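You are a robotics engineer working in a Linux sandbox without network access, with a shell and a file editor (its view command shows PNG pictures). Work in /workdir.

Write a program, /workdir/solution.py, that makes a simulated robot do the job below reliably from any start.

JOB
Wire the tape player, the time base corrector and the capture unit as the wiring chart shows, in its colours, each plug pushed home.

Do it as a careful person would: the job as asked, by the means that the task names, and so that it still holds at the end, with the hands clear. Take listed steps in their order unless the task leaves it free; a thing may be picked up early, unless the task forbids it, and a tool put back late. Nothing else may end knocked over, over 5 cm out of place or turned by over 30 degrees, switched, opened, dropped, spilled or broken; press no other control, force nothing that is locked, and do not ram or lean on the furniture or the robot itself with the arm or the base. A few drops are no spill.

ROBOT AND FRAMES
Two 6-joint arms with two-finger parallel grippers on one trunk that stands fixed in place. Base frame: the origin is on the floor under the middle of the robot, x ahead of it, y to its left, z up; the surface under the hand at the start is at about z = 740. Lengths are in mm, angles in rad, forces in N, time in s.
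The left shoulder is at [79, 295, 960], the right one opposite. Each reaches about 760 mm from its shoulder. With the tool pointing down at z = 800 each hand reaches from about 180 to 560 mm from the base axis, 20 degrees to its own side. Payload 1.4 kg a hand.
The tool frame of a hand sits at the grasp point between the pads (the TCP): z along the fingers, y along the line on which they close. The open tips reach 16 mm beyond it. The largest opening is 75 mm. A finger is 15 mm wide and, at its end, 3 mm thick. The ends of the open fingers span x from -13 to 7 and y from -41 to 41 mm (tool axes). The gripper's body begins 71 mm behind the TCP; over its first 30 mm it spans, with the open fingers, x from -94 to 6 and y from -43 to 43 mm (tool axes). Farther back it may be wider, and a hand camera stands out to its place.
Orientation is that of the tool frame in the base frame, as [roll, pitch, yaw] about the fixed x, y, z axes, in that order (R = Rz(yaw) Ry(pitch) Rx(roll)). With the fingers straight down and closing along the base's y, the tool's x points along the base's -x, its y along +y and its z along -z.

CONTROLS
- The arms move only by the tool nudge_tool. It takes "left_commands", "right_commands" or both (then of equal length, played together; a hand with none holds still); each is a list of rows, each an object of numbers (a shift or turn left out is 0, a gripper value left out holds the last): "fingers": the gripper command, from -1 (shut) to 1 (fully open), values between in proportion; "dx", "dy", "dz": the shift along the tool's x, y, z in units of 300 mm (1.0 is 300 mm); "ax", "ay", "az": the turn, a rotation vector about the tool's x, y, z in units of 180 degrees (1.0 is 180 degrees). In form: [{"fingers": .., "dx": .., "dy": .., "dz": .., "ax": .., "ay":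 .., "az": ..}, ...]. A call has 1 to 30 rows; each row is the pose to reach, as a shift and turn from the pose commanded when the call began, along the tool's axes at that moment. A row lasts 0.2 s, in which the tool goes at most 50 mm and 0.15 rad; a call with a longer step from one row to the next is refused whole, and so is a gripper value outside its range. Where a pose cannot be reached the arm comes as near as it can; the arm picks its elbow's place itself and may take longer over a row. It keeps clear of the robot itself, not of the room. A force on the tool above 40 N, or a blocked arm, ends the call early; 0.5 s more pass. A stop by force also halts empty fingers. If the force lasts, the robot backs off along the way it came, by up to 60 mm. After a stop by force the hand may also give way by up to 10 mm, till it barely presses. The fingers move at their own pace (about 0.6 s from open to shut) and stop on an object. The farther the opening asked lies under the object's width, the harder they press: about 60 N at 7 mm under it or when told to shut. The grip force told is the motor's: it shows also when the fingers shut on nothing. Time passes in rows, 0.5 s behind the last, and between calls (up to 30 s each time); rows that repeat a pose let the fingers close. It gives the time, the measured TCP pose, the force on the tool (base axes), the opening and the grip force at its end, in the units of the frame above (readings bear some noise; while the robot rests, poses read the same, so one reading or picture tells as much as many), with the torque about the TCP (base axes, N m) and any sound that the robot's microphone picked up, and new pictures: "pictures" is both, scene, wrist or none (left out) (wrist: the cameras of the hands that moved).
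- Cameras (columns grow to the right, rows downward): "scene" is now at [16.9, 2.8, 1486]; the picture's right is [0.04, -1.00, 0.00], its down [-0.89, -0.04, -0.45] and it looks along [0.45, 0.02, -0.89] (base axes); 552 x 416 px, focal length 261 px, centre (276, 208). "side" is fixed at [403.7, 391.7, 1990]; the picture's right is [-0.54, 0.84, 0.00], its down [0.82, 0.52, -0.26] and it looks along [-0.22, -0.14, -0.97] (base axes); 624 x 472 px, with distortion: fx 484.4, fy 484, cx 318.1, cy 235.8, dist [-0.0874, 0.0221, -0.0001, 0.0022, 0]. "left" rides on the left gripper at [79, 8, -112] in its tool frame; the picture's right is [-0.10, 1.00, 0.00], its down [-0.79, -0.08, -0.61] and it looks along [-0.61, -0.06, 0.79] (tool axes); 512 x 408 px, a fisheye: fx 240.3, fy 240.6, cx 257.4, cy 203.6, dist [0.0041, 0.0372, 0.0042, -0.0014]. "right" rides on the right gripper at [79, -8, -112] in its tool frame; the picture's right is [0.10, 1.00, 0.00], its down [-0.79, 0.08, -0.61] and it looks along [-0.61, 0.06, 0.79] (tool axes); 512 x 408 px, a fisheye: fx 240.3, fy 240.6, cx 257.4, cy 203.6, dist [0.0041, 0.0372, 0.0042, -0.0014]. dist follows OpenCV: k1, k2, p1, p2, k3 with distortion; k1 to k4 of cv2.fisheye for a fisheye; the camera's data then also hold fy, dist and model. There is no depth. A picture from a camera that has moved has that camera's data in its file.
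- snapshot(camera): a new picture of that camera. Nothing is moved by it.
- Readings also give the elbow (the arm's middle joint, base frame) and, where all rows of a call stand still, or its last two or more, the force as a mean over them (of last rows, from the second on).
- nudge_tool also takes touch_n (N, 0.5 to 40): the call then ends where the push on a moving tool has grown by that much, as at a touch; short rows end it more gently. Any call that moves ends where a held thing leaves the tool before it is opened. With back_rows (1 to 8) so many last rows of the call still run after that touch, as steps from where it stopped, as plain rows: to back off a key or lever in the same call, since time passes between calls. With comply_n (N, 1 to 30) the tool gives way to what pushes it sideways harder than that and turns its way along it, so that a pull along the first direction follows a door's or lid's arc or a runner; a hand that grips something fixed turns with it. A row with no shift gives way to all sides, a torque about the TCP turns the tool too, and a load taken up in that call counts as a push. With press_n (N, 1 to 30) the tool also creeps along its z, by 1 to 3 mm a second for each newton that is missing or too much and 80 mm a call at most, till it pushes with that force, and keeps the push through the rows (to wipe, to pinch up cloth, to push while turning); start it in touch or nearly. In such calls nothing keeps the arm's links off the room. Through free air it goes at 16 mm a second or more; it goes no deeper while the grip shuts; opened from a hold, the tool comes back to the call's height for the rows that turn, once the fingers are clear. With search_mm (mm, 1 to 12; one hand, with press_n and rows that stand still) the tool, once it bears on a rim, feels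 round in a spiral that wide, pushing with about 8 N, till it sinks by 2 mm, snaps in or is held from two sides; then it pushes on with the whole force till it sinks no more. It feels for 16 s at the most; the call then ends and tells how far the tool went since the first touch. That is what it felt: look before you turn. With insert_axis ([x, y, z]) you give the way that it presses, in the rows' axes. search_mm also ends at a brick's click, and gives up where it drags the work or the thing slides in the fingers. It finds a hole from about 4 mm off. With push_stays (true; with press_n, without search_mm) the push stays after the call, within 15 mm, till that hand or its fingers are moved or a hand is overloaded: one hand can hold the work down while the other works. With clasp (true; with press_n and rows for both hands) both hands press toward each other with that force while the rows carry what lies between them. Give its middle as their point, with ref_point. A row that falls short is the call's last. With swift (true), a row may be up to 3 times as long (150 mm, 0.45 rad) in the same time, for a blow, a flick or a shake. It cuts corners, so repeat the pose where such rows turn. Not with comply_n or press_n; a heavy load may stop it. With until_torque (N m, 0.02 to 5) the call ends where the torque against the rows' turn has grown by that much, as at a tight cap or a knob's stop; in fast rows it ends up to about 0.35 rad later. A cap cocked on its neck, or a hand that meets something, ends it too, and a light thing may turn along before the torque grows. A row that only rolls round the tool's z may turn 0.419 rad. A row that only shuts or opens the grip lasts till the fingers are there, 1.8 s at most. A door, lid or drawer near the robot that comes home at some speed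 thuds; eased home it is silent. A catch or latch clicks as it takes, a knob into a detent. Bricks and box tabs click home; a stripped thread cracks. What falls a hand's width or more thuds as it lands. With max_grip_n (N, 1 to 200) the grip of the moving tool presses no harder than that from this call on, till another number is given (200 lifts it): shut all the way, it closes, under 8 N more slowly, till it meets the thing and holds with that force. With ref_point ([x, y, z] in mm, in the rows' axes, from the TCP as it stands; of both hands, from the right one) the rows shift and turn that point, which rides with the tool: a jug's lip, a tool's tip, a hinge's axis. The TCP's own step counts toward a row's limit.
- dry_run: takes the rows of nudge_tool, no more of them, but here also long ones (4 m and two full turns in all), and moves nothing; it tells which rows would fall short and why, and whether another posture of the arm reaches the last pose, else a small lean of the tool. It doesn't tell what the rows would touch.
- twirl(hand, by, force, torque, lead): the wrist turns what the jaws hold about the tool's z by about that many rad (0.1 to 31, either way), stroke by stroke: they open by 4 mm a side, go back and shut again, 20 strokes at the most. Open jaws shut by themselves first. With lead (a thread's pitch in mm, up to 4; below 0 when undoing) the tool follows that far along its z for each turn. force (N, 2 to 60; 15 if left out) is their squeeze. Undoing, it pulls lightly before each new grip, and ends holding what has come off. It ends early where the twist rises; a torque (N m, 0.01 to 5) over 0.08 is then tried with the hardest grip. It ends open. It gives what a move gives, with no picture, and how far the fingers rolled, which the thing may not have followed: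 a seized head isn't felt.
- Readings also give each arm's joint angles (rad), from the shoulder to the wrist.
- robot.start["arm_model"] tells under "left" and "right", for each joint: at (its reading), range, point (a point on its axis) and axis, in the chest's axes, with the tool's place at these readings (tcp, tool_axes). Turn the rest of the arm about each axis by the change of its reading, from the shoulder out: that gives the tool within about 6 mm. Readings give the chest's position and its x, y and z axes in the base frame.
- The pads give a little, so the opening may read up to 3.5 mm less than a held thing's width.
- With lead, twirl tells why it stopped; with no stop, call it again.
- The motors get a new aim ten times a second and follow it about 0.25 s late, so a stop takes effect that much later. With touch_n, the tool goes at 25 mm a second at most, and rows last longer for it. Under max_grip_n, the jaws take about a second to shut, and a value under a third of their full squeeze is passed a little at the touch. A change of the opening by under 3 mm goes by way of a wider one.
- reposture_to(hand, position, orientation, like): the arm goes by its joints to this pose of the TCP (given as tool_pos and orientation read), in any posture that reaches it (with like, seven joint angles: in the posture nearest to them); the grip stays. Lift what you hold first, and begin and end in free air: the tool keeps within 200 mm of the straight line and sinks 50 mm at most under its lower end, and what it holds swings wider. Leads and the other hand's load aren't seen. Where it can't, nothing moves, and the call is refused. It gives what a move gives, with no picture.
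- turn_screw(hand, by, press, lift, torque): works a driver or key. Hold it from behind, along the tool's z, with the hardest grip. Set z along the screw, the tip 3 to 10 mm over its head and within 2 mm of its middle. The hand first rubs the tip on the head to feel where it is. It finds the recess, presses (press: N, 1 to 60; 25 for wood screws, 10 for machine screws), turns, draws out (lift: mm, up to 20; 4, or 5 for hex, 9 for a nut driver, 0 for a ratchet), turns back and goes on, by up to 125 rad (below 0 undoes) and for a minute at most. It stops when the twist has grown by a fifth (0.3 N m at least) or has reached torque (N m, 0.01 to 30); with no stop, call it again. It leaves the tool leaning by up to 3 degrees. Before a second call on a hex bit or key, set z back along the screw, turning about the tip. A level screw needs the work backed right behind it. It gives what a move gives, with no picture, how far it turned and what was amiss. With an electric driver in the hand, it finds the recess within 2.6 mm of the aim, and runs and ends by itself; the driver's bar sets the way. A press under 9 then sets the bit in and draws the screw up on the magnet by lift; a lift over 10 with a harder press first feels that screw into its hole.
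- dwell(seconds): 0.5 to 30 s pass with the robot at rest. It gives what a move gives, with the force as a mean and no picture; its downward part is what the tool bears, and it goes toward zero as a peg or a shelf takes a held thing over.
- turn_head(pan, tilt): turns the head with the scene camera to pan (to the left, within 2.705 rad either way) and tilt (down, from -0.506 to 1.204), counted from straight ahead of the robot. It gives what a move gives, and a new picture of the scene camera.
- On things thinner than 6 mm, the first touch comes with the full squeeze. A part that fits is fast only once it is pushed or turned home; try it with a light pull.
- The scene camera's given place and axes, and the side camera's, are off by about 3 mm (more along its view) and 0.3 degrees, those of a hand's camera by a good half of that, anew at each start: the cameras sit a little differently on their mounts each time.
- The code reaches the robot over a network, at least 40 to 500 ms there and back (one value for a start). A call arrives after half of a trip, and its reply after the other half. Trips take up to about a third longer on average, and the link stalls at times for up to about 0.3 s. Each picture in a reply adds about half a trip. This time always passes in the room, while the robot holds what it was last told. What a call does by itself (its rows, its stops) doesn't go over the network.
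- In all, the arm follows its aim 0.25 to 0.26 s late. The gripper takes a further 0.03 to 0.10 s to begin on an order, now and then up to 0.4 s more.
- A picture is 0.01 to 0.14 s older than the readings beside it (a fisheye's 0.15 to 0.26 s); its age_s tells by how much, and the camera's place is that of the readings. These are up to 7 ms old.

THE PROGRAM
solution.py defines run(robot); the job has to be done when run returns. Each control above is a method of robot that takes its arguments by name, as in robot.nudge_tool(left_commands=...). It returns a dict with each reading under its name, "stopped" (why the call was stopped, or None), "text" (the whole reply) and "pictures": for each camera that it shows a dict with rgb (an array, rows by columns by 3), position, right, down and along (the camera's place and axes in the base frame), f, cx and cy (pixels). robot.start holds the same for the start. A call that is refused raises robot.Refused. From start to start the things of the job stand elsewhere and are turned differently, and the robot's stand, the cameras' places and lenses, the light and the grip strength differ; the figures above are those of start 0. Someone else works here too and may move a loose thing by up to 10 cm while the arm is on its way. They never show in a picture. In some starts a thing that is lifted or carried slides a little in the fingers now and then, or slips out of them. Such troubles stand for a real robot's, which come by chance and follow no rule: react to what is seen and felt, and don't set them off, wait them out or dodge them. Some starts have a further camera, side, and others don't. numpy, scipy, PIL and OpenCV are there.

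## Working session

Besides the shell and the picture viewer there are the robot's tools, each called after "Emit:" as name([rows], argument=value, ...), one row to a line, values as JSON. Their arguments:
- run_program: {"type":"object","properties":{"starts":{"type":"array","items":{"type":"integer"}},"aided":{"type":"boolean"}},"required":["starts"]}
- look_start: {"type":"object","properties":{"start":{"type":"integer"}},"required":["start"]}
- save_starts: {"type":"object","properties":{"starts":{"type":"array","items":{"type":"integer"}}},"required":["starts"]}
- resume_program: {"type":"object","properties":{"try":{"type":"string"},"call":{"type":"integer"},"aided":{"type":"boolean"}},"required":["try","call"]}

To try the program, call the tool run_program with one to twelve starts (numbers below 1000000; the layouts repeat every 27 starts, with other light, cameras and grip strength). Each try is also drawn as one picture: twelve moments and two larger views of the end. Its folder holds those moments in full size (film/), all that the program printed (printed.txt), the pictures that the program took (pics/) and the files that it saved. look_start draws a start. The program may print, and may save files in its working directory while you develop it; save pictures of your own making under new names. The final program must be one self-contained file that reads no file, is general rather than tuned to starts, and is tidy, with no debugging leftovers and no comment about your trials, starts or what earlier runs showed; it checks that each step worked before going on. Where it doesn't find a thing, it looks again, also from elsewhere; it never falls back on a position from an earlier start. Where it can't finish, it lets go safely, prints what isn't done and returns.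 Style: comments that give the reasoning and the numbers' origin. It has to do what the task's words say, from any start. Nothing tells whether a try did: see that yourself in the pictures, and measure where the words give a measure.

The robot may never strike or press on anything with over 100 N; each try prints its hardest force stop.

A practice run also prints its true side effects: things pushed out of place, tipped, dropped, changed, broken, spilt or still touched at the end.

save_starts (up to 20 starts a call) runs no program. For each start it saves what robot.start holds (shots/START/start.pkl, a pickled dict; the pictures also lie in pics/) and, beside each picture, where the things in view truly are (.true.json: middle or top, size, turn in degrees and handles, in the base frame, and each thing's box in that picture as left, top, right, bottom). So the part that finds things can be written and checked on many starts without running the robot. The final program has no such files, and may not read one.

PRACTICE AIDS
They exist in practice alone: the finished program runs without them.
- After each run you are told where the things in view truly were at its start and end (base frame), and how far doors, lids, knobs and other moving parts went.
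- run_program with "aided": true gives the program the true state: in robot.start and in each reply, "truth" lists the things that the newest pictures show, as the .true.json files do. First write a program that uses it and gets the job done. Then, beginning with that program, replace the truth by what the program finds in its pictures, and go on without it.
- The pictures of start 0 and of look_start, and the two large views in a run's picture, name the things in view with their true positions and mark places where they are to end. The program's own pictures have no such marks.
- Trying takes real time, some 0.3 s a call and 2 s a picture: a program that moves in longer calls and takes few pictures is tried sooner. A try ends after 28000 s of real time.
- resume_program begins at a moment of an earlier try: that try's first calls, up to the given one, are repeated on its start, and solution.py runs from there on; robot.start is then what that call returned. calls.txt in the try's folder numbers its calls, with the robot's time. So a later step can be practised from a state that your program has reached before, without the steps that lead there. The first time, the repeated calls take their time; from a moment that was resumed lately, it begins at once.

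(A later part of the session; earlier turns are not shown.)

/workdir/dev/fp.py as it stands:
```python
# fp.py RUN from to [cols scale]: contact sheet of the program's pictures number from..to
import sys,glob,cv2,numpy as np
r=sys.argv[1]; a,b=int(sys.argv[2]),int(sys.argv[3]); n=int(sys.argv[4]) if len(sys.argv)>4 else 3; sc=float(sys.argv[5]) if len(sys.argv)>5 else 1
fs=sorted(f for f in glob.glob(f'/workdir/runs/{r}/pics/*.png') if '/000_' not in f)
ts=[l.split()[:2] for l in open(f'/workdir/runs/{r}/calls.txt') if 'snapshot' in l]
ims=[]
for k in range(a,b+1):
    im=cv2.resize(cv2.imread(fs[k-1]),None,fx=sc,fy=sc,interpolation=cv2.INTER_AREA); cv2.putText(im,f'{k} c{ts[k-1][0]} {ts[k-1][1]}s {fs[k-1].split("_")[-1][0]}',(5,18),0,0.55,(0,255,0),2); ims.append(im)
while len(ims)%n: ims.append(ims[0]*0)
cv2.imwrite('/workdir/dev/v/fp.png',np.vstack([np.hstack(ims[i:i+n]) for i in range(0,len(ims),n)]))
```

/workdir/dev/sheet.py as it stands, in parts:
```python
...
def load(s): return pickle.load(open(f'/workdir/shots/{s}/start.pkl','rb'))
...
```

Emit:
run_program(starts=[85,86,104,107,110,117,125,130,136,140,142,151])

```text
start 85: the program ran to its end; ended at 1327 s after 570 calls; force stops 0; side effects: none; picture: runs/034_start85/film.png
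truly, at the start (base frame, mm): white lead middle [382.0, 84.0, 742.0]; white plug middle [316.0, 265.0, 747.0], turned -173.0 degrees; white plug middle [356.0, 275.0, 747.0], turned -171.0 degrees; red lead middle [598.0, -225.0, 785.0]; red plug middle [517.0, -356.0, 747.0], turned 158.0 degrees; red plug middle [558.0, -372.0, 747.0], turned -23.0 degrees; yellow lead middle [478.0, 144.0, 743.0]; yellow plug middle [436.0, 260.0, 747.0], turned 28.0 degrees; yellow plug middle [478.0, 267.0, 747.0], turned -178.0 degrees; yellow lead middle [298.0, -116.0, 743.0]; yellow plug middle [300.0, -239.0, 747.0], turned 36.0 degrees; yellow plug middle [341.0, -232.0, 747.0], turned -175.0 degrees
truly, at the end (base frame, mm): white lead middle [395.0, 11.0, 765.0]; white plug middle [531.0, 270.0, 776.0], turned -90.0 degrees; white plug middle [531.0, -220.0, 776.0], turned 90.0 degrees; red lead middle [405.0, -23.0, 754.0]; red plug middle [531.0, 220.0, 776.0], turned -90.0 degrees; red plug middle [531.0, -271.0, 776.0], turned -87.0 degrees; yellow lead middle [408.0, 24.0, 754.0]; yellow plug middle [521.0, 108.0, 776.0], turned -85.0 degrees; yellow plug middle [521.0, -61.0, 776.0], turned 84.0 degrees; yellow lead middle [408.0, -78.0, 764.0]; yellow plug middle [521.0, 11.0, 776.0], turned 86.0 degrees; yellow plug middle [520.0, -157.0, 775.0], turned 77.0 degrees; wiring chart middle [434.0, 634.0, 873.0], turned -78.0 degrees
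All four leads are plugged home.

start 86: the program ran to its end; ended at 2301 s after 1048 calls; force stops 2, the hardest at 46 N; side effects: none; picture: runs/034_start86/film.png
truly, at the start (base frame, mm): white lead middle [307.0, 59.0, 744.0]; white plug middle [277.0, 251.0, 747.0], turned -15.0 degrees; white plug middle [318.0, 250.0, 748.0], turned -24.0 degrees; red lead middle [502.0, -169.0, 778.0]; red plug middle [404.0, -282.0, 747.0], turned 68.0 degrees; red plug middle [439.0, -307.0, 747.0], turned -35.0 degrees; yellow lead middle [318.0, 225.0, 743.0]; yellow plug middle [360.0, 340.0, 747.0], turned -22.0 degrees; yellow plug middle [397.0, 319.0, 747.0], turned 146.0 degrees; yellow lead middle [314.0, -81.0, 743.0]; yellow plug middle [227.0, -169.0, 747.0], turned 144.0 degrees; yellow plug middle [262.0, -192.0, 747.0], turned -27.0 degrees
truly, at the end (base frame, mm): white lead middle [300.0, 64.0, 758.0]; white plug middle [429.0, 320.0, 776.0], turned 93.0 degrees; white plug middle [431.0, -170.0, 776.0], turned 90.0 degrees; red lead middle [383.0, 74.0, 780.0]; red plug middle [431.0, -221.0, 776.0], turned -91.0 degrees; red plug middle [431.0, 270.0, 776.0], turned -90.0 degrees; yellow lead middle [307.0, 76.0, 757.0]; yellow plug middle [421.0, 158.0, 776.0], turned 86.0 degrees; yellow plug middle [421.0, -11.0, 776.0], turned 82.0 degrees; yellow lead middle [306.0, -19.0, 756.0]; yellow plug middle [420.0, -107.0, 776.0], turned -95.0 degrees; yellow plug middle [421.0, 61.0, 776.0], turned -93.0 degrees; wiring chart middle [324.0, 675.0, 873.0], turned -78.0 degrees
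All four leads are plugged home.

start 104: the program ran to its end; ended at 871 s after 420 calls; force stops 0; side effects: none; picture: runs/034_start104/film.png
truly, at the start (base frame, mm): white lead middle [219.0, 117.0, 742.0]; white plug middle [216.0, 310.0, 747.0], turned 168.0 degrees; white plug middle [258.0, 306.0, 747.0], turned 170.0 degrees; red lead middle [381.0, -166.0, 743.0]; red plug middle [374.0, -328.0, 747.0], turned -27.0 degrees; red plug middle [409.0, -351.0, 747.0], turned 140.0 degrees; yellow lead middle [311.0, 196.0, 743.0]; yellow plug middle [305.0, 319.0, 747.0], turned 11.0 degrees; yellow plug middle [347.0, 313.0, 747.0], turned 164.0 degrees; yellow lead middle [290.0, -74.0, 743.0]; yellow plug middle [218.0, -175.0, 747.0], turned -19.0 degrees; yellow plug middle [256.0, -193.0, 747.0], turned 146.0 degrees
truly, at the end (base frame, mm): white lead middle [293.0, 13.0, 753.0]; white plug middle [431.0, 270.0, 776.0], turned -77.0 degrees; white plug middle [431.0, -220.0, 776.0], turned -90.0 degrees; red lead middle [305.0, -18.0, 758.0]; red plug middle [431.0, 220.0, 776.0], turned 92.0 degrees; red plug middle [431.0, -271.0, 776.0], turned -92.0 degrees; yellow lead middle [307.0, 23.0, 756.0]; yellow plug middle [421.0, 108.0, 776.0], turned -89.0 degrees; yellow plug middle [421.0, -61.0, 776.0], turned 86.0 degrees; yellow lead middle [307.0, -65.0, 756.0]; yellow plug middle [421.0, -157.0, 776.0], turned -84.0 degrees; yellow plug middle [421.0, 11.0, 776.0], turned -86.0 degrees; wiring chart middle [333.0, 602.0, 873.0], turned -79.0 degrees
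All four leads are plugged home.

start 107: the program ran to its end; ended at 1181 s after 486 calls; force stops 0; side effects: none; picture: runs/034_start107/film.png
truly, at the start (base frame, mm): white lead middle [289.0, 20.0, 739.0]; white plug middle [314.0, 212.0, 747.0], turned -15.0 degrees; white plug middle [354.0, 201.0, 747.0], turned -15.0 degrees; red lead middle [458.0, -108.0, 743.0]; red plug middle [427.0, -282.0, 747.0], turned 139.0 degrees; red plug middle [464.0, -301.0, 747.0], turned 139.0 degrees; yellow lead middle [450.0, 196.0, 743.0]; yellow plug middle [426.0, 317.0, 747.0], turned 19.0 degrees; yellow plug middle [468.0, 318.0, 747.0], turned 173.0 degrees; yellow lead middle [377.0, -116.0, 743.0]; yellow plug middle [325.0, -228.0, 747.0], turned -8.0 degrees; yellow plug middle [365.0, -239.0, 747.0], turned 158.0 degrees
truly, at the end (base frame, mm): white lead middle [392.0, 15.0, 754.0]; white plug middle [531.0, 270.0, 776.0], turned 48.0 degrees; white plug middle [531.0, -220.0, 776.0], turned 89.0 degrees; red lead middle [417.0, -12.0, 760.0]; red plug middle [531.0, -271.0, 776.0], turned 87.0 degrees; red plug middle [531.0, 220.0, 776.0], turned -89.0 degrees; yellow lead middle [407.0, 22.0, 756.0]; yellow plug middle [521.0, 108.0, 776.0], turned -86.0 degrees; yellow plug middle [521.0, -61.0, 776.0], turned 87.0 degrees; yellow lead middle [412.0, -79.0, 766.0]; yellow plug middle [521.0, 11.0, 776.0], turned 90.0 degrees; yellow plug middle [521.0, -157.0, 776.0], turned 90.0 degrees; wiring chart middle [434.0, 634.0, 873.0], turned -78.0 degrees
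All four leads are plugged home.

start 110: the program ran to its end; ended at 1507 s after 738 calls; force stops 0; side effects: none; picture: runs/034_start110/film.png
truly, at the start (base frame, mm): white lead middle [177.0, 263.0, 624.0]; white plug middle [247.0, 358.0, 751.0], turned -139.0 degrees; white plug middle [272.0, 309.0, 751.0], turned -79.0 degrees; red lead middle [407.0, -53.0, 742.0]; red plug middle [389.0, -245.0, 747.0], turned 21.0 degrees; red plug middle [431.0, -245.0, 747.0], turned 149.0 degrees; yellow lead middle [375.0, 214.0, 743.0]; yellow plug middle [408.0, 332.0, 747.0], turned -8.0 degrees; yellow plug middle [446.0, 314.0, 747.0], turned 146.0 degrees; yellow lead middle [366.0, -223.0, 743.0]; yellow plug middle [362.0, -334.0, 747.0], turned -9.0 degrees; yellow plug middle [403.0, -343.0, 747.0], turned 163.0 degrees
truly, at the end (base frame, mm): white lead middle [343.0, 65.0, 754.0]; white plug middle [481.0, 320.0, 776.0], turned 19.0 degrees; white plug middle [481.0, -170.0, 776.0], turned -89.0 degrees; red lead middle [348.0, 29.0, 753.0]; red plug middle [481.0, -221.0, 776.0], turned 96.0 degrees; red plug middle [481.0, 270.0, 776.0], turned 93.0 degrees; yellow lead middle [357.0, 73.0, 755.0]; yellow plug middle [471.0, 158.0, 776.0], turned -83.0 degrees; yellow plug middle [471.0, -11.0, 776.0], turned -99.0 degrees; yellow lead middle [361.0, -41.0, 756.0]; yellow plug middle [471.0, -107.0, 776.0], turned -107.0 degrees; yellow plug middle [471.0, 61.0, 776.0], turned -101.0 degrees; wiring chart middle [375.0, 685.0, 873.0], turned -78.0 degrees
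All four leads are plugged home.

start 117: the program ran to its end; ended at 2873 s after 1087 calls; force stops 0; side effects: none; picture: runs/034_start117/film.png
truly, at the start (base frame, mm): white lead middle [377.0, 153.0, 744.0]; white plug middle [318.0, 337.0, 747.0], turned 7.0 degrees; white plug middle [360.0, 345.0, 747.0], turned 11.0 degrees; red lead middle [459.0, 63.0, 742.0]; red plug middle [421.0, -123.0, 747.0], turned 1.0 degrees; red plug middle [463.0, -131.0, 747.0], turned 2.0 degrees; yellow lead middle [412.0, 141.0, 745.0]; yellow plug middle [445.0, 262.0, 747.0], turned -26.0 degrees; yellow plug middle [483.0, 239.0, 747.0], turned -21.0 degrees; yellow lead middle [434.0, -200.0, 743.0]; yellow plug middle [427.0, -292.0, 747.0], turned -30.0 degrees; yellow plug middle [462.0, -315.0, 747.0], turned 142.0 degrees
truly, at the end (base frame, mm): white lead middle [432.0, 132.0, 767.0]; white plug middle [531.0, 370.0, 776.0], turned -90.0 degrees; white plug middle [531.0, -120.0, 776.0], turned -90.0 degrees; red lead middle [426.0, 78.0, 769.0]; red plug middle [531.0, 320.0, 776.0], turned 93.0 degrees; red plug middle [531.0, -171.0, 776.0], turned 91.0 degrees; yellow lead middle [458.0, 276.0, 770.0]; yellow plug middle [473.0, 220.0, 756.0], turned 123.0 degrees; yellow plug middle [445.0, 260.0, 753.0], turned -152.0 degrees; yellow lead middle [414.0, 10.0, 760.0]; yellow plug middle [521.0, -57.0, 776.0], turned 95.0 degrees; yellow plug middle [521.0, 111.0, 776.0], turned 96.0 degrees; wiring chart middle [434.0, 734.0, 873.0], turned -78.0 degrees
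Not done: no plug is home in player VIDEO OUT, corrector VIDEO IN.

start 125: the program ran to its end; ended at 989 s after 456 calls; force stops 0; side effects: none; picture: runs/034_start125/film.png
truly, at the start (base frame, mm): white lead middle [284.0, -13.0, 742.0]; white plug middle [215.0, 168.0, 747.0], turned -172.0 degrees; white plug middle [256.0, 179.0, 747.0], turned -170.0 degrees; red lead middle [339.0, -327.0, 742.0]; red plug middle [426.0, -500.0, 747.0], turned 175.0 degrees; red plug middle [461.0, -477.0, 747.0], turned -151.0 degrees; yellow lead middle [353.0, 128.0, 743.0]; yellow plug middle [319.0, 246.0, 747.0], turned 24.0 degrees; yellow plug middle [361.0, 251.0, 747.0], turned 178.0 degrees; yellow lead middle [232.0, -353.0, 743.0]; yellow plug middle [288.0, -463.0, 747.0], turned 44.0 degrees; yellow plug middle [322.0, -438.0, 747.0], turned -150.0 degrees
truly, at the end (base frame, mm): white lead middle [291.0, -87.0, 755.0]; white plug middle [431.0, 170.0, 776.0], turned -92.0 degrees; white plug middle [431.0, -320.0, 776.0], turned -90.0 degrees; red lead middle [302.0, -121.0, 762.0]; red plug middle [431.0, 120.0, 776.0], turned 90.0 degrees; red plug middle [431.0, -371.0, 776.0], turned 88.0 degrees; yellow lead middle [307.0, -76.0, 757.0]; yellow plug middle [421.0, 8.0, 776.0], turned -98.0 degrees; yellow plug middle [421.0, -161.0, 776.0], turned -90.0 degrees; yellow lead middle [307.0, -164.0, 756.0]; yellow plug middle [421.0, -257.0, 776.0], turned -91.0 degrees; yellow plug middle [421.0, -89.0, 776.0], turned 94.0 degrees; wiring chart middle [325.0, 526.0, 873.0], turned -78.0 degrees
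All four leads are plugged home.

start 130: the program ran to its end; ended at 1041 s after 470 calls; force stops 0; side effects: none; picture: runs/034_start130/film.png
truly, at the start (base frame, mm): white lead middle [175.0, 83.0, 626.0]; white plug middle [256.0, 180.0, 748.0], turned -49.0 degrees; white plug middle [262.0, 148.0, 747.0], turned -51.0 degrees; red lead middle [387.0, -230.0, 742.0]; red plug middle [432.0, -418.0, 747.0], turned 162.0 degrees; red plug middle [472.0, -403.0, 747.0], turned -164.0 degrees; yellow lead middle [426.0, 107.0, 743.0]; yellow plug middle [366.0, 214.0, 747.0], turned 37.0 degrees; yellow plug middle [406.0, 228.0, 747.0], turned -169.0 degrees; yellow lead middle [238.0, -135.0, 742.0]; yellow plug middle [274.0, -254.0, 747.0], turned -154.0 degrees; yellow plug middle [311.0, -235.0, 747.0], turned -154.0 degrees
truly, at the end (base frame, mm): white lead middle [344.0, -29.0, 755.0]; white plug middle [481.0, -270.0, 776.0], turned 89.0 degrees; white plug middle [481.0, 220.0, 776.0], turned -95.0 degrees; red lead middle [349.0, -71.0, 756.0]; red plug middle [481.0, -321.0, 776.0], turned 90.0 degrees; red plug middle [481.0, 170.0, 776.0], turned 88.0 degrees; yellow lead middle [358.0, -28.0, 755.0]; yellow plug middle [471.0, 58.0, 776.0], turned -93.0 degrees; yellow plug middle [471.0, -111.0, 776.0], turned -88.0 degrees; yellow lead middle [381.0, -145.0, 760.0]; yellow plug middle [471.0, -39.0, 776.0], turned -90.0 degrees; yellow plug middle [471.0, -207.0, 776.0], turned 93.0 degrees; wiring chart middle [381.0, 565.0, 873.0], turned -77.0 degrees
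All four leads are plugged home.

start 136: the program ran to its end; ended at 1345 s after 606 calls; force stops 0; side effects: none; picture: runs/034_start136/film.png
truly, at the start (base frame, mm): white lead middle [395.0, 85.0, 743.0]; white plug middle [323.0, 261.0, 747.0], turned -166.0 degrees; white plug middle [363.0, 278.0, 747.0], turned -164.0 degrees; red lead middle [452.0, -186.0, 745.0]; red plug middle [454.0, -374.0, 747.0], turned -175.0 degrees; red plug middle [492.0, -378.0, 747.0], turned -176.0 degrees; yellow lead middle [508.0, 123.0, 743.0]; yellow plug middle [482.0, 233.0, 747.0], turned -175.0 degrees; yellow plug middle [522.0, 247.0, 747.0], turned 37.0 degrees; yellow lead middle [422.0, -248.0, 743.0]; yellow plug middle [332.0, -335.0, 747.0], turned 142.0 degrees; yellow plug middle [370.0, -359.0, 747.0], turned 150.0 degrees; wiring chart middle [434.0, 634.0, 873.0], turned -78.0 degrees
truly, at the end (base frame, mm): white lead middle [422.0, 32.0, 769.0]; white plug middle [531.0, 270.0, 776.0], turned -90.0 degrees; white plug middle [531.0, -220.0, 776.0], turned -90.0 degrees; red lead middle [410.0, -18.0, 757.0]; red plug middle [531.0, 220.0, 776.0], turned -92.0 degrees; red plug middle [531.0, -271.0, 776.0], turned -90.0 degrees; yellow lead middle [409.0, 11.0, 758.0]; yellow plug middle [521.0, -61.0, 776.0], turned -92.0 degrees; yellow plug middle [521.0, 108.0, 776.0], turned -106.0 degrees; yellow lead middle [409.0, -86.0, 764.0]; yellow plug middle [521.0, 11.0, 776.0], turned -169.0 degrees; yellow plug middle [520.0, -157.0, 776.0], turned -92.0 degrees; wiring chart middle [434.0, 634.0, 873.0], turned -78.0 degrees
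All four leads are plugged home.

start 140: the program ran to its end; ended at 1618 s after 666 calls; force stops 0; side effects: none; picture: runs/034_start140/film.png
truly, at the start (base frame, mm): white lead middle [307.0, 59.0, 744.0]; white plug middle [277.0, 251.0, 747.0], turned -15.0 degrees; white plug middle [318.0, 250.0, 748.0], turned -24.0 degrees; red lead middle [502.0, -169.0, 778.0]; red plug middle [404.0, -282.0, 747.0], turned 68.0 degrees; red plug middle [439.0, -307.0, 747.0], turned -35.0 degrees; yellow lead middle [318.0, 225.0, 743.0]; yellow plug middle [360.0, 340.0, 747.0], turned -22.0 degrees; yellow plug middle [397.0, 319.0, 747.0], turned 146.0 degrees; yellow lead middle [314.0, -81.0, 743.0]; yellow plug middle [227.0, -169.0, 747.0], turned 144.0 degrees; yellow plug middle [262.0, -192.0, 747.0], turned -27.0 degrees
truly, at the end (base frame, mm): white lead middle [292.0, 71.0, 757.0]; white plug middle [431.0, -170.0, 776.0], turned 90.0 degrees; white plug middle [431.0, 320.0, 776.0], turned -95.0 degrees; red lead middle [312.0, 41.0, 757.0]; red plug middle [431.0, -221.0, 776.0], turned -91.0 degrees; red plug middle [431.0, 270.0, 776.0], turned -91.0 degrees; yellow lead middle [308.0, 76.0, 755.0]; yellow plug middle [421.0, 158.0, 776.0], turned 86.0 degrees; yellow plug middle [421.0, -11.0, 776.0], turned 85.0 degrees; yellow lead middle [319.0, -19.0, 760.0]; yellow plug middle [420.0, 61.0, 777.0], turned -74.0 degrees; yellow plug middle [420.0, -106.0, 776.0], turned -83.0 degrees; wiring chart middle [324.0, 675.0, 873.0], turned -78.0 degrees
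All four leads are plugged home.

start 142: the program ran to its end; ended at 1340 s after 566 calls; force stops 0; side effects: none; picture: runs/034_start142/film.png
truly, at the start (base frame, mm): white lead middle [354.0, -47.0, 742.0]; white plug middle [269.0, 127.0, 747.0], turned -167.0 degrees; white plug middle [309.0, 141.0, 747.0], turned -165.0 degrees; red lead middle [312.0, -159.0, 743.0]; red plug middle [390.0, -336.0, 747.0], turned -155.0 degrees; red plug middle [428.0, -314.0, 747.0], turned -13.0 degrees; yellow lead middle [447.0, 74.0, 743.0]; yellow plug middle [376.0, 174.0, 747.0], turned 43.0 degrees; yellow plug middle [414.0, 192.0, 747.0], turned -163.0 degrees; yellow lead middle [348.0, -298.0, 743.0]; yellow plug middle [278.0, -398.0, 747.0], turned -15.0 degrees; yellow plug middle [317.0, -419.0, 747.0], turned -23.0 degrees
truly, at the end (base frame, mm): white lead middle [346.0, -86.0, 754.0]; white plug middle [481.0, 170.0, 776.0], turned 89.0 degrees; white plug middle [481.0, -320.0, 776.0], turned -90.0 degrees; red lead middle [354.0, -125.0, 758.0]; red plug middle [481.0, 120.0, 776.0], turned -91.0 degrees; red plug middle [481.0, -371.0, 776.0], turned 89.0 degrees; yellow lead middle [359.0, -79.0, 753.0]; yellow plug middle [471.0, 8.0, 776.0], turned 91.0 degrees; yellow plug middle [471.0, -161.0, 776.0], turned -74.0 degrees; yellow lead middle [368.0, -182.0, 761.0]; yellow plug middle [471.0, -89.0, 776.0], turned 100.0 degrees; yellow plug middle [471.0, -257.0, 776.0], turned 90.0 degrees; wiring chart middle [381.0, 533.0, 873.0], turned -78.0 degrees
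All four leads are plugged home.

start 151: the program ran to its end; ended at 1026 s after 474 calls; force stops 0; side effects: none; picture: runs/034_start151/film.png
truly, at the start (base frame, mm): white lead middle [223.0, 232.0, 607.0]; white plug middle [285.0, 283.0, 764.0], turned 170.0 degrees; white plug middle [308.0, 205.0, 754.0], turned -144.0 degrees; red lead middle [347.0, -111.0, 744.0]; red plug middle [448.0, -275.0, 747.0], turned -144.0 degrees; red plug middle [481.0, -250.0, 747.0], turned -141.0 degrees; yellow lead middle [382.0, 149.0, 743.0]; yellow plug middle [400.0, 270.0, 747.0], turned 0.0 degrees; yellow plug middle [440.0, 257.0, 747.0], turned 153.0 degrees; yellow lead middle [363.0, -197.0, 743.0]; yellow plug middle [311.0, -309.0, 747.0], turned 142.0 degrees; yellow plug middle [351.0, -320.0, 747.0], turned 159.0 degrees
truly, at the end (base frame, mm): white lead middle [398.0, -35.0, 757.0]; white plug middle [531.0, 220.0, 776.0], turned 94.0 degrees; white plug middle [531.0, -270.0, 776.0], turned 88.0 degrees; red lead middle [404.0, -71.0, 759.0]; red plug middle [531.0, -321.0, 776.0], turned -88.0 degrees; red plug middle [531.0, 170.0, 776.0], turned 87.0 degrees; yellow lead middle [407.0, -28.0, 756.0]; yellow plug middle [521.0, 58.0, 776.0], turned -89.0 degrees; yellow plug middle [521.0, -111.0, 776.0], turned -89.0 degrees; yellow lead middle [407.0, -123.0, 760.0]; yellow plug middle [521.0, -39.0, 776.0], turned 94.0 degrees; yellow plug middle [520.0, -207.0, 777.0], turned 110.0 degrees; wiring chart middle [430.0, 587.0, 873.0], turned -79.0 degrees
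All four leads are plugged home.
```

```bash
cd /workdir/dev; cmp final034.py ../solution.py && echo same
python fp.py 034_start117 2 17 4 0.7; grep -v "nudge_tool$\|snapshot$" ../runs/034_start86/calls.txt | head
```

```text
same
```

View /workdir/dev/v/fp.png

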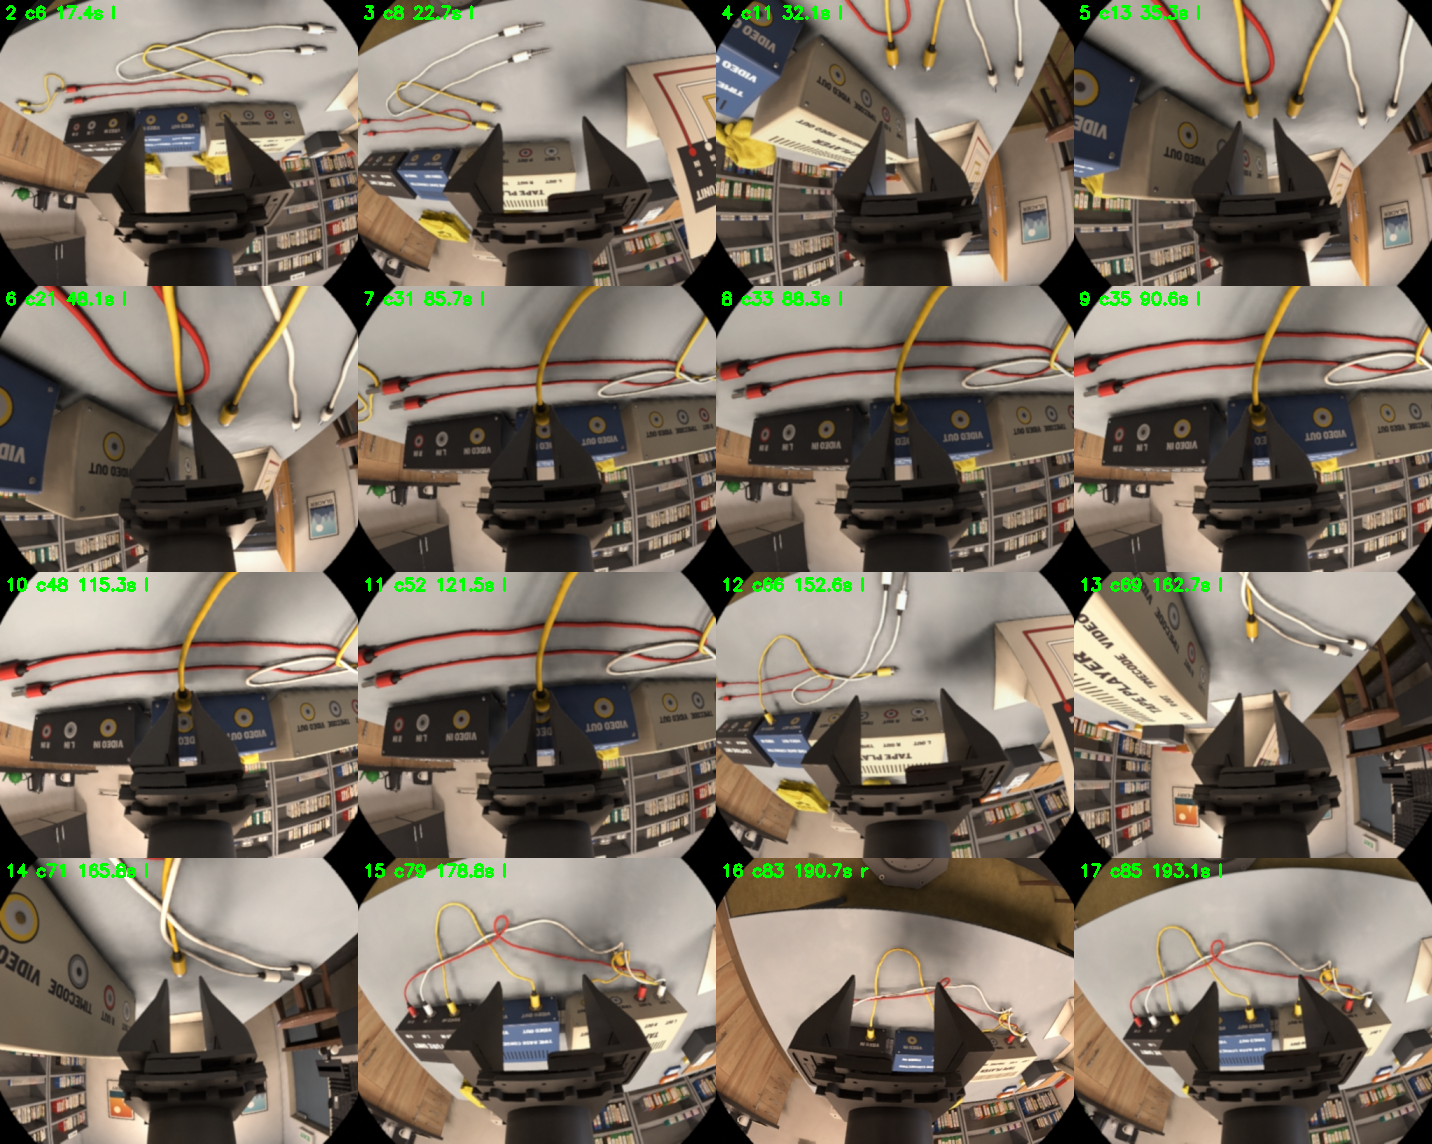

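View /workdir/runs/034_start117/film.png

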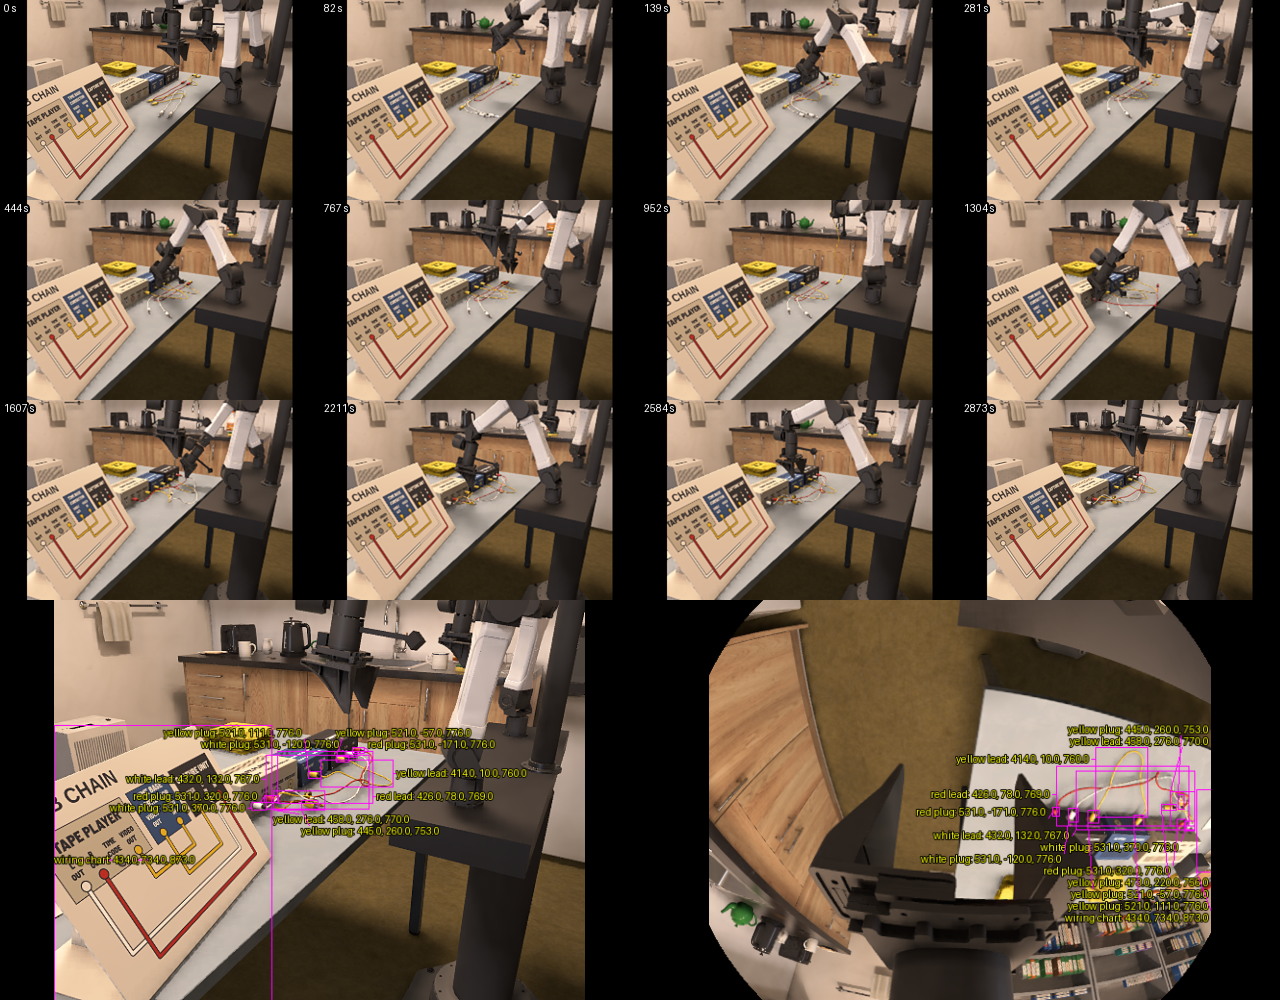

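```bash
cd /workdir/dev; sed -i "s|^fs=sorted(f for f in glob.glob(f'/workdir/runs/{r}/pics/\*.png') if '/000_' not in f)|fs=sorted((f for f in glob.glob(f'/workdir/runs/{r}/pics/*.png') if '/000_' not in f),key=lambda f:int(f.split('/')[-1].split('_')[0]))|" fp.py; grep -c snapshot ../runs/034_start117/calls.txt; ls ../runs/034_start117/pics/*.png | wc -l; python - <<'E'
import glob,json,cv2,numpy as np
r='034_start117'
fs=sorted((f for f in glob.glob(f'/workdir/runs/{r}/pics/*.png') if '/000_' not in f),key=lambda f:int(f.split('/')[-1].split('_')[0]))
ts=[l.split()[:2] for l in open(f'/workdir/runs/{r}/calls.txt') if 'snapshot' in l]
sel=[]
for k,f in enumerate(fs):
    j=json.load(open(f[:-4]+'.json'))
    if j['position'][2]>985 and j['along'][2]<-0.7: sel.append(k)
print(len(sel),[k+1 for k in sel])
sel=sel[1:][:60]; sel=[sel[i] for i in np.linspace(0,len(sel)-1,30).astype(int)]
ims=[]
for k in sel:
    im=cv2.imread(fs[k])[:230,20:-20]; im=cv2.resize(im,None,fx=.72,fy=.72,interpolation=cv2.INTER_AREA); cv2.putText(im,f'{k+1} c{ts[k][0]} {ts[k][1]}s',(5,14),0,0.45,(0,255,0),1); ims.append(im)
cv2.imwrite('v/fp.png',np.vstack([np.hstack(ims[i:i+5]) for i in range(0,30,5)]))
E
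```

```text
207
211
90 [3, 12, 19, 20, 23, 24, 28, 35, 38, 41, 44, 45, 46, 47, 48, 51, 54, 55, 56, 57, 58, 60, 61, 62, 63, 64, 69, 76, 77, 81, 91, 98, 99, 103, 110, 113, 114, 118, 134, 135, 136, 137, 138, 141, 142, 143, 144, 145, 146, 149, 150, 153, 154, 155, 156, 157, 158, 161, 162, 164, 165, 166, 167, 168, 170, 171, 173, 174, 176, 178, 180, 181, 182, 183, 184, 185, 186, 187, 188, 189, 194, 195, 196, 197, 198, 199, 200, 201, 202, 203]
```

View /workdir/dev/v/fp.png

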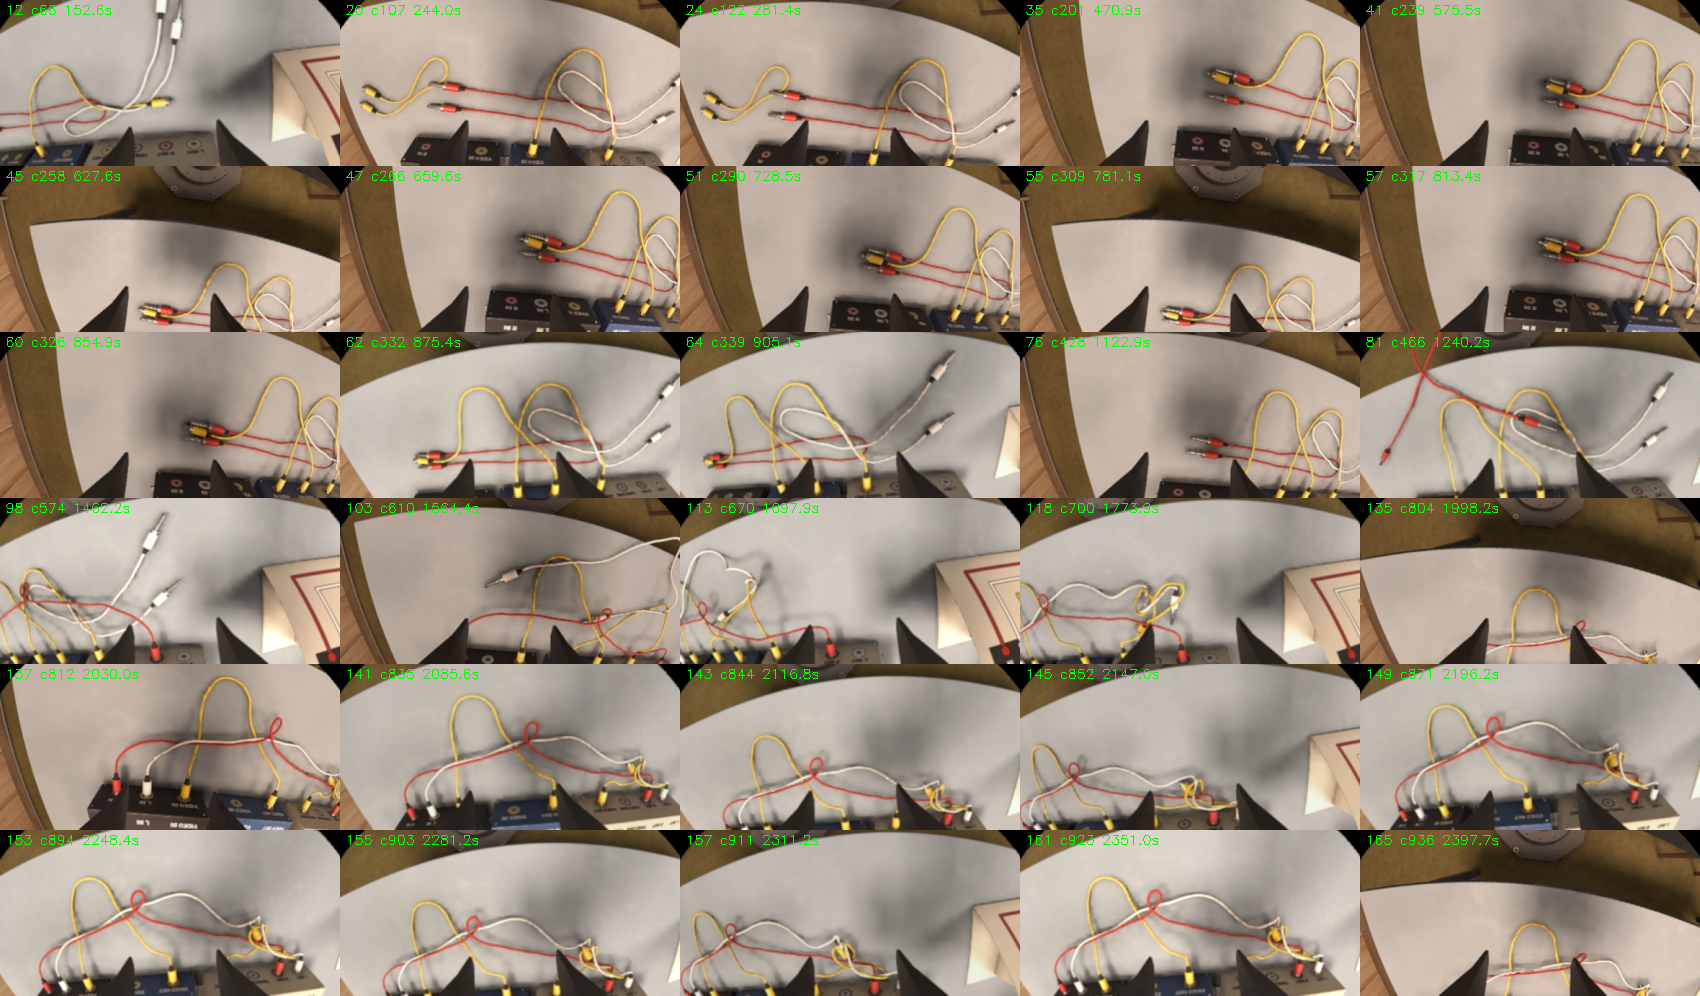

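```bash
cd /workdir/dev; n=$(grep -c snapshot ../runs/034_start86/calls.txt); echo $n; python fp.py 034_start86 $((n-23)) $n 6 0.56; cat ../runs/034_start86/printed.txt
```

```text
159
All four leads are plugged home.
```

View /workdir/dev/v/fp.png

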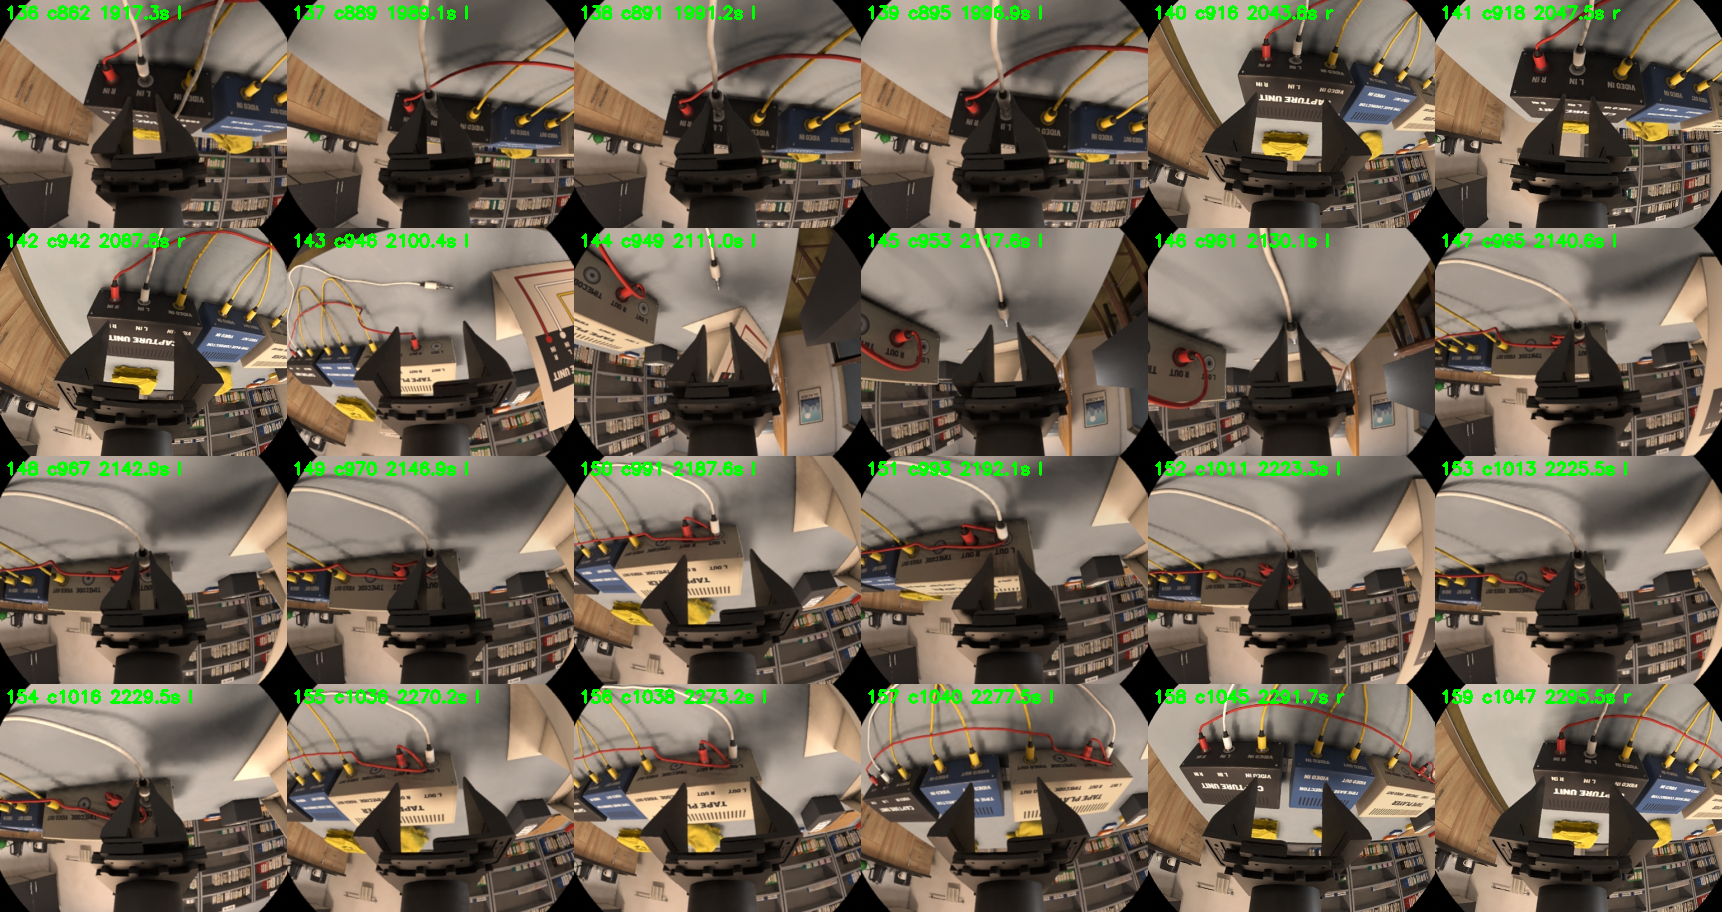

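View /workdir/runs/034_start86/film.png

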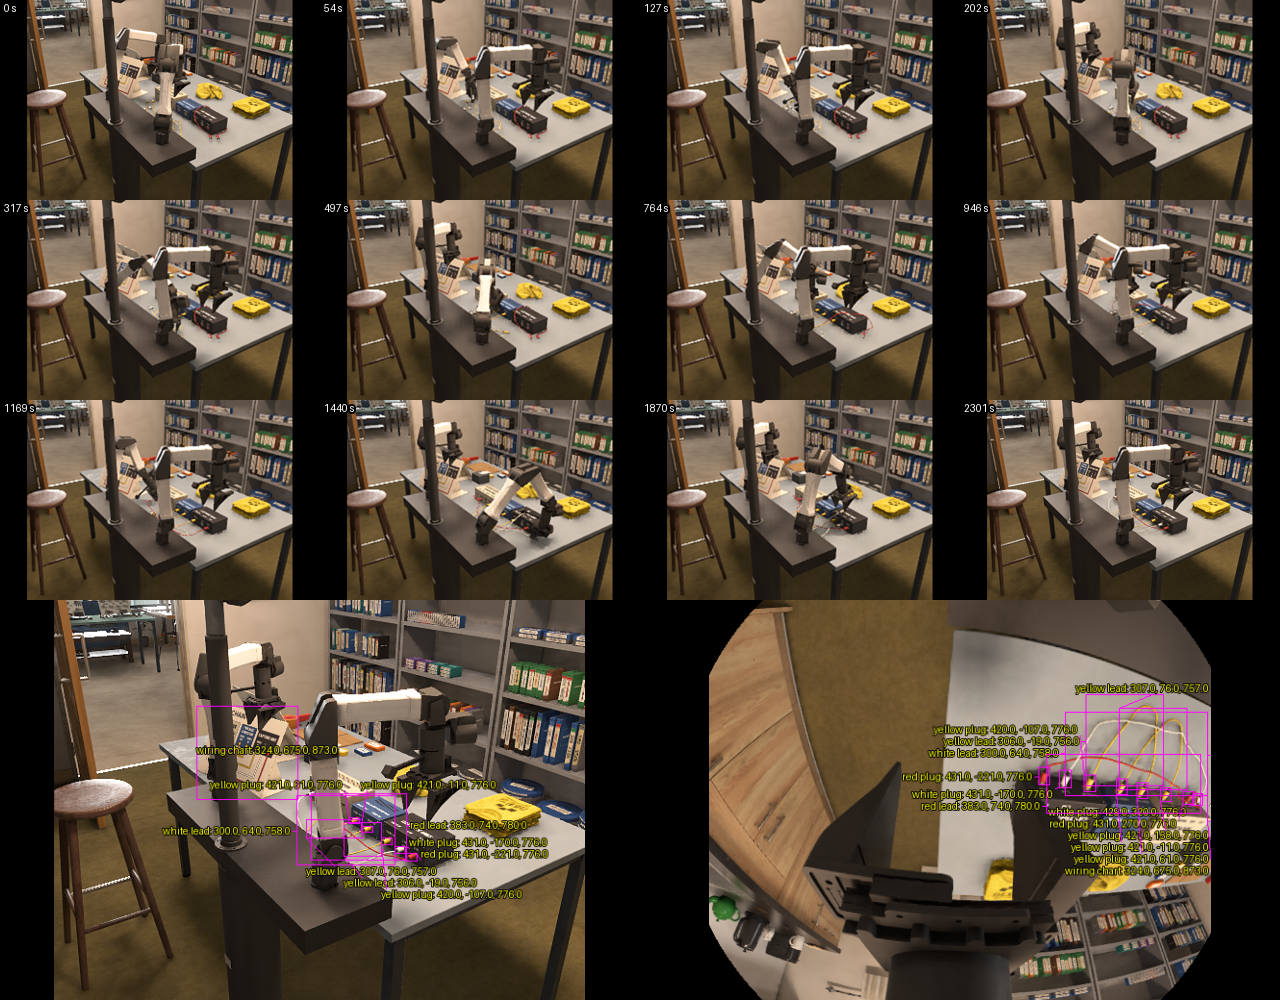

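```bash
cd /workdir/dev; python - <<'E'
import glob,cv2,numpy as np
r='034_start86'
fs=sorted((f for f in glob.glob(f'/workdir/runs/{r}/pics/*.png') if '/000_' not in f),key=lambda f:int(f.split('/')[-1].split('_')[0]))
o=[]
for k,(x,y) in ((145,(90,200)),(150,(235,130)),(151,(235,130)),(155,(235,130)),(156,(260,130)),(157,(420,120))):
    im=cv2.imread(fs[k-1])[y-60:y+60,x-70:x+70]; im=cv2.resize(im,None,fx=3.4,fy=3.4,interpolation=cv2.INTER_CUBIC); cv2.putText(im,str(k),(5,20),0,.7,(0,255,0),2); o.append(im)
cv2.imwrite('v/fp.png',np.vstack([np.hstack(o[:3]),np.hstack(o[3:])]))
E
```

```text
(no output)
```

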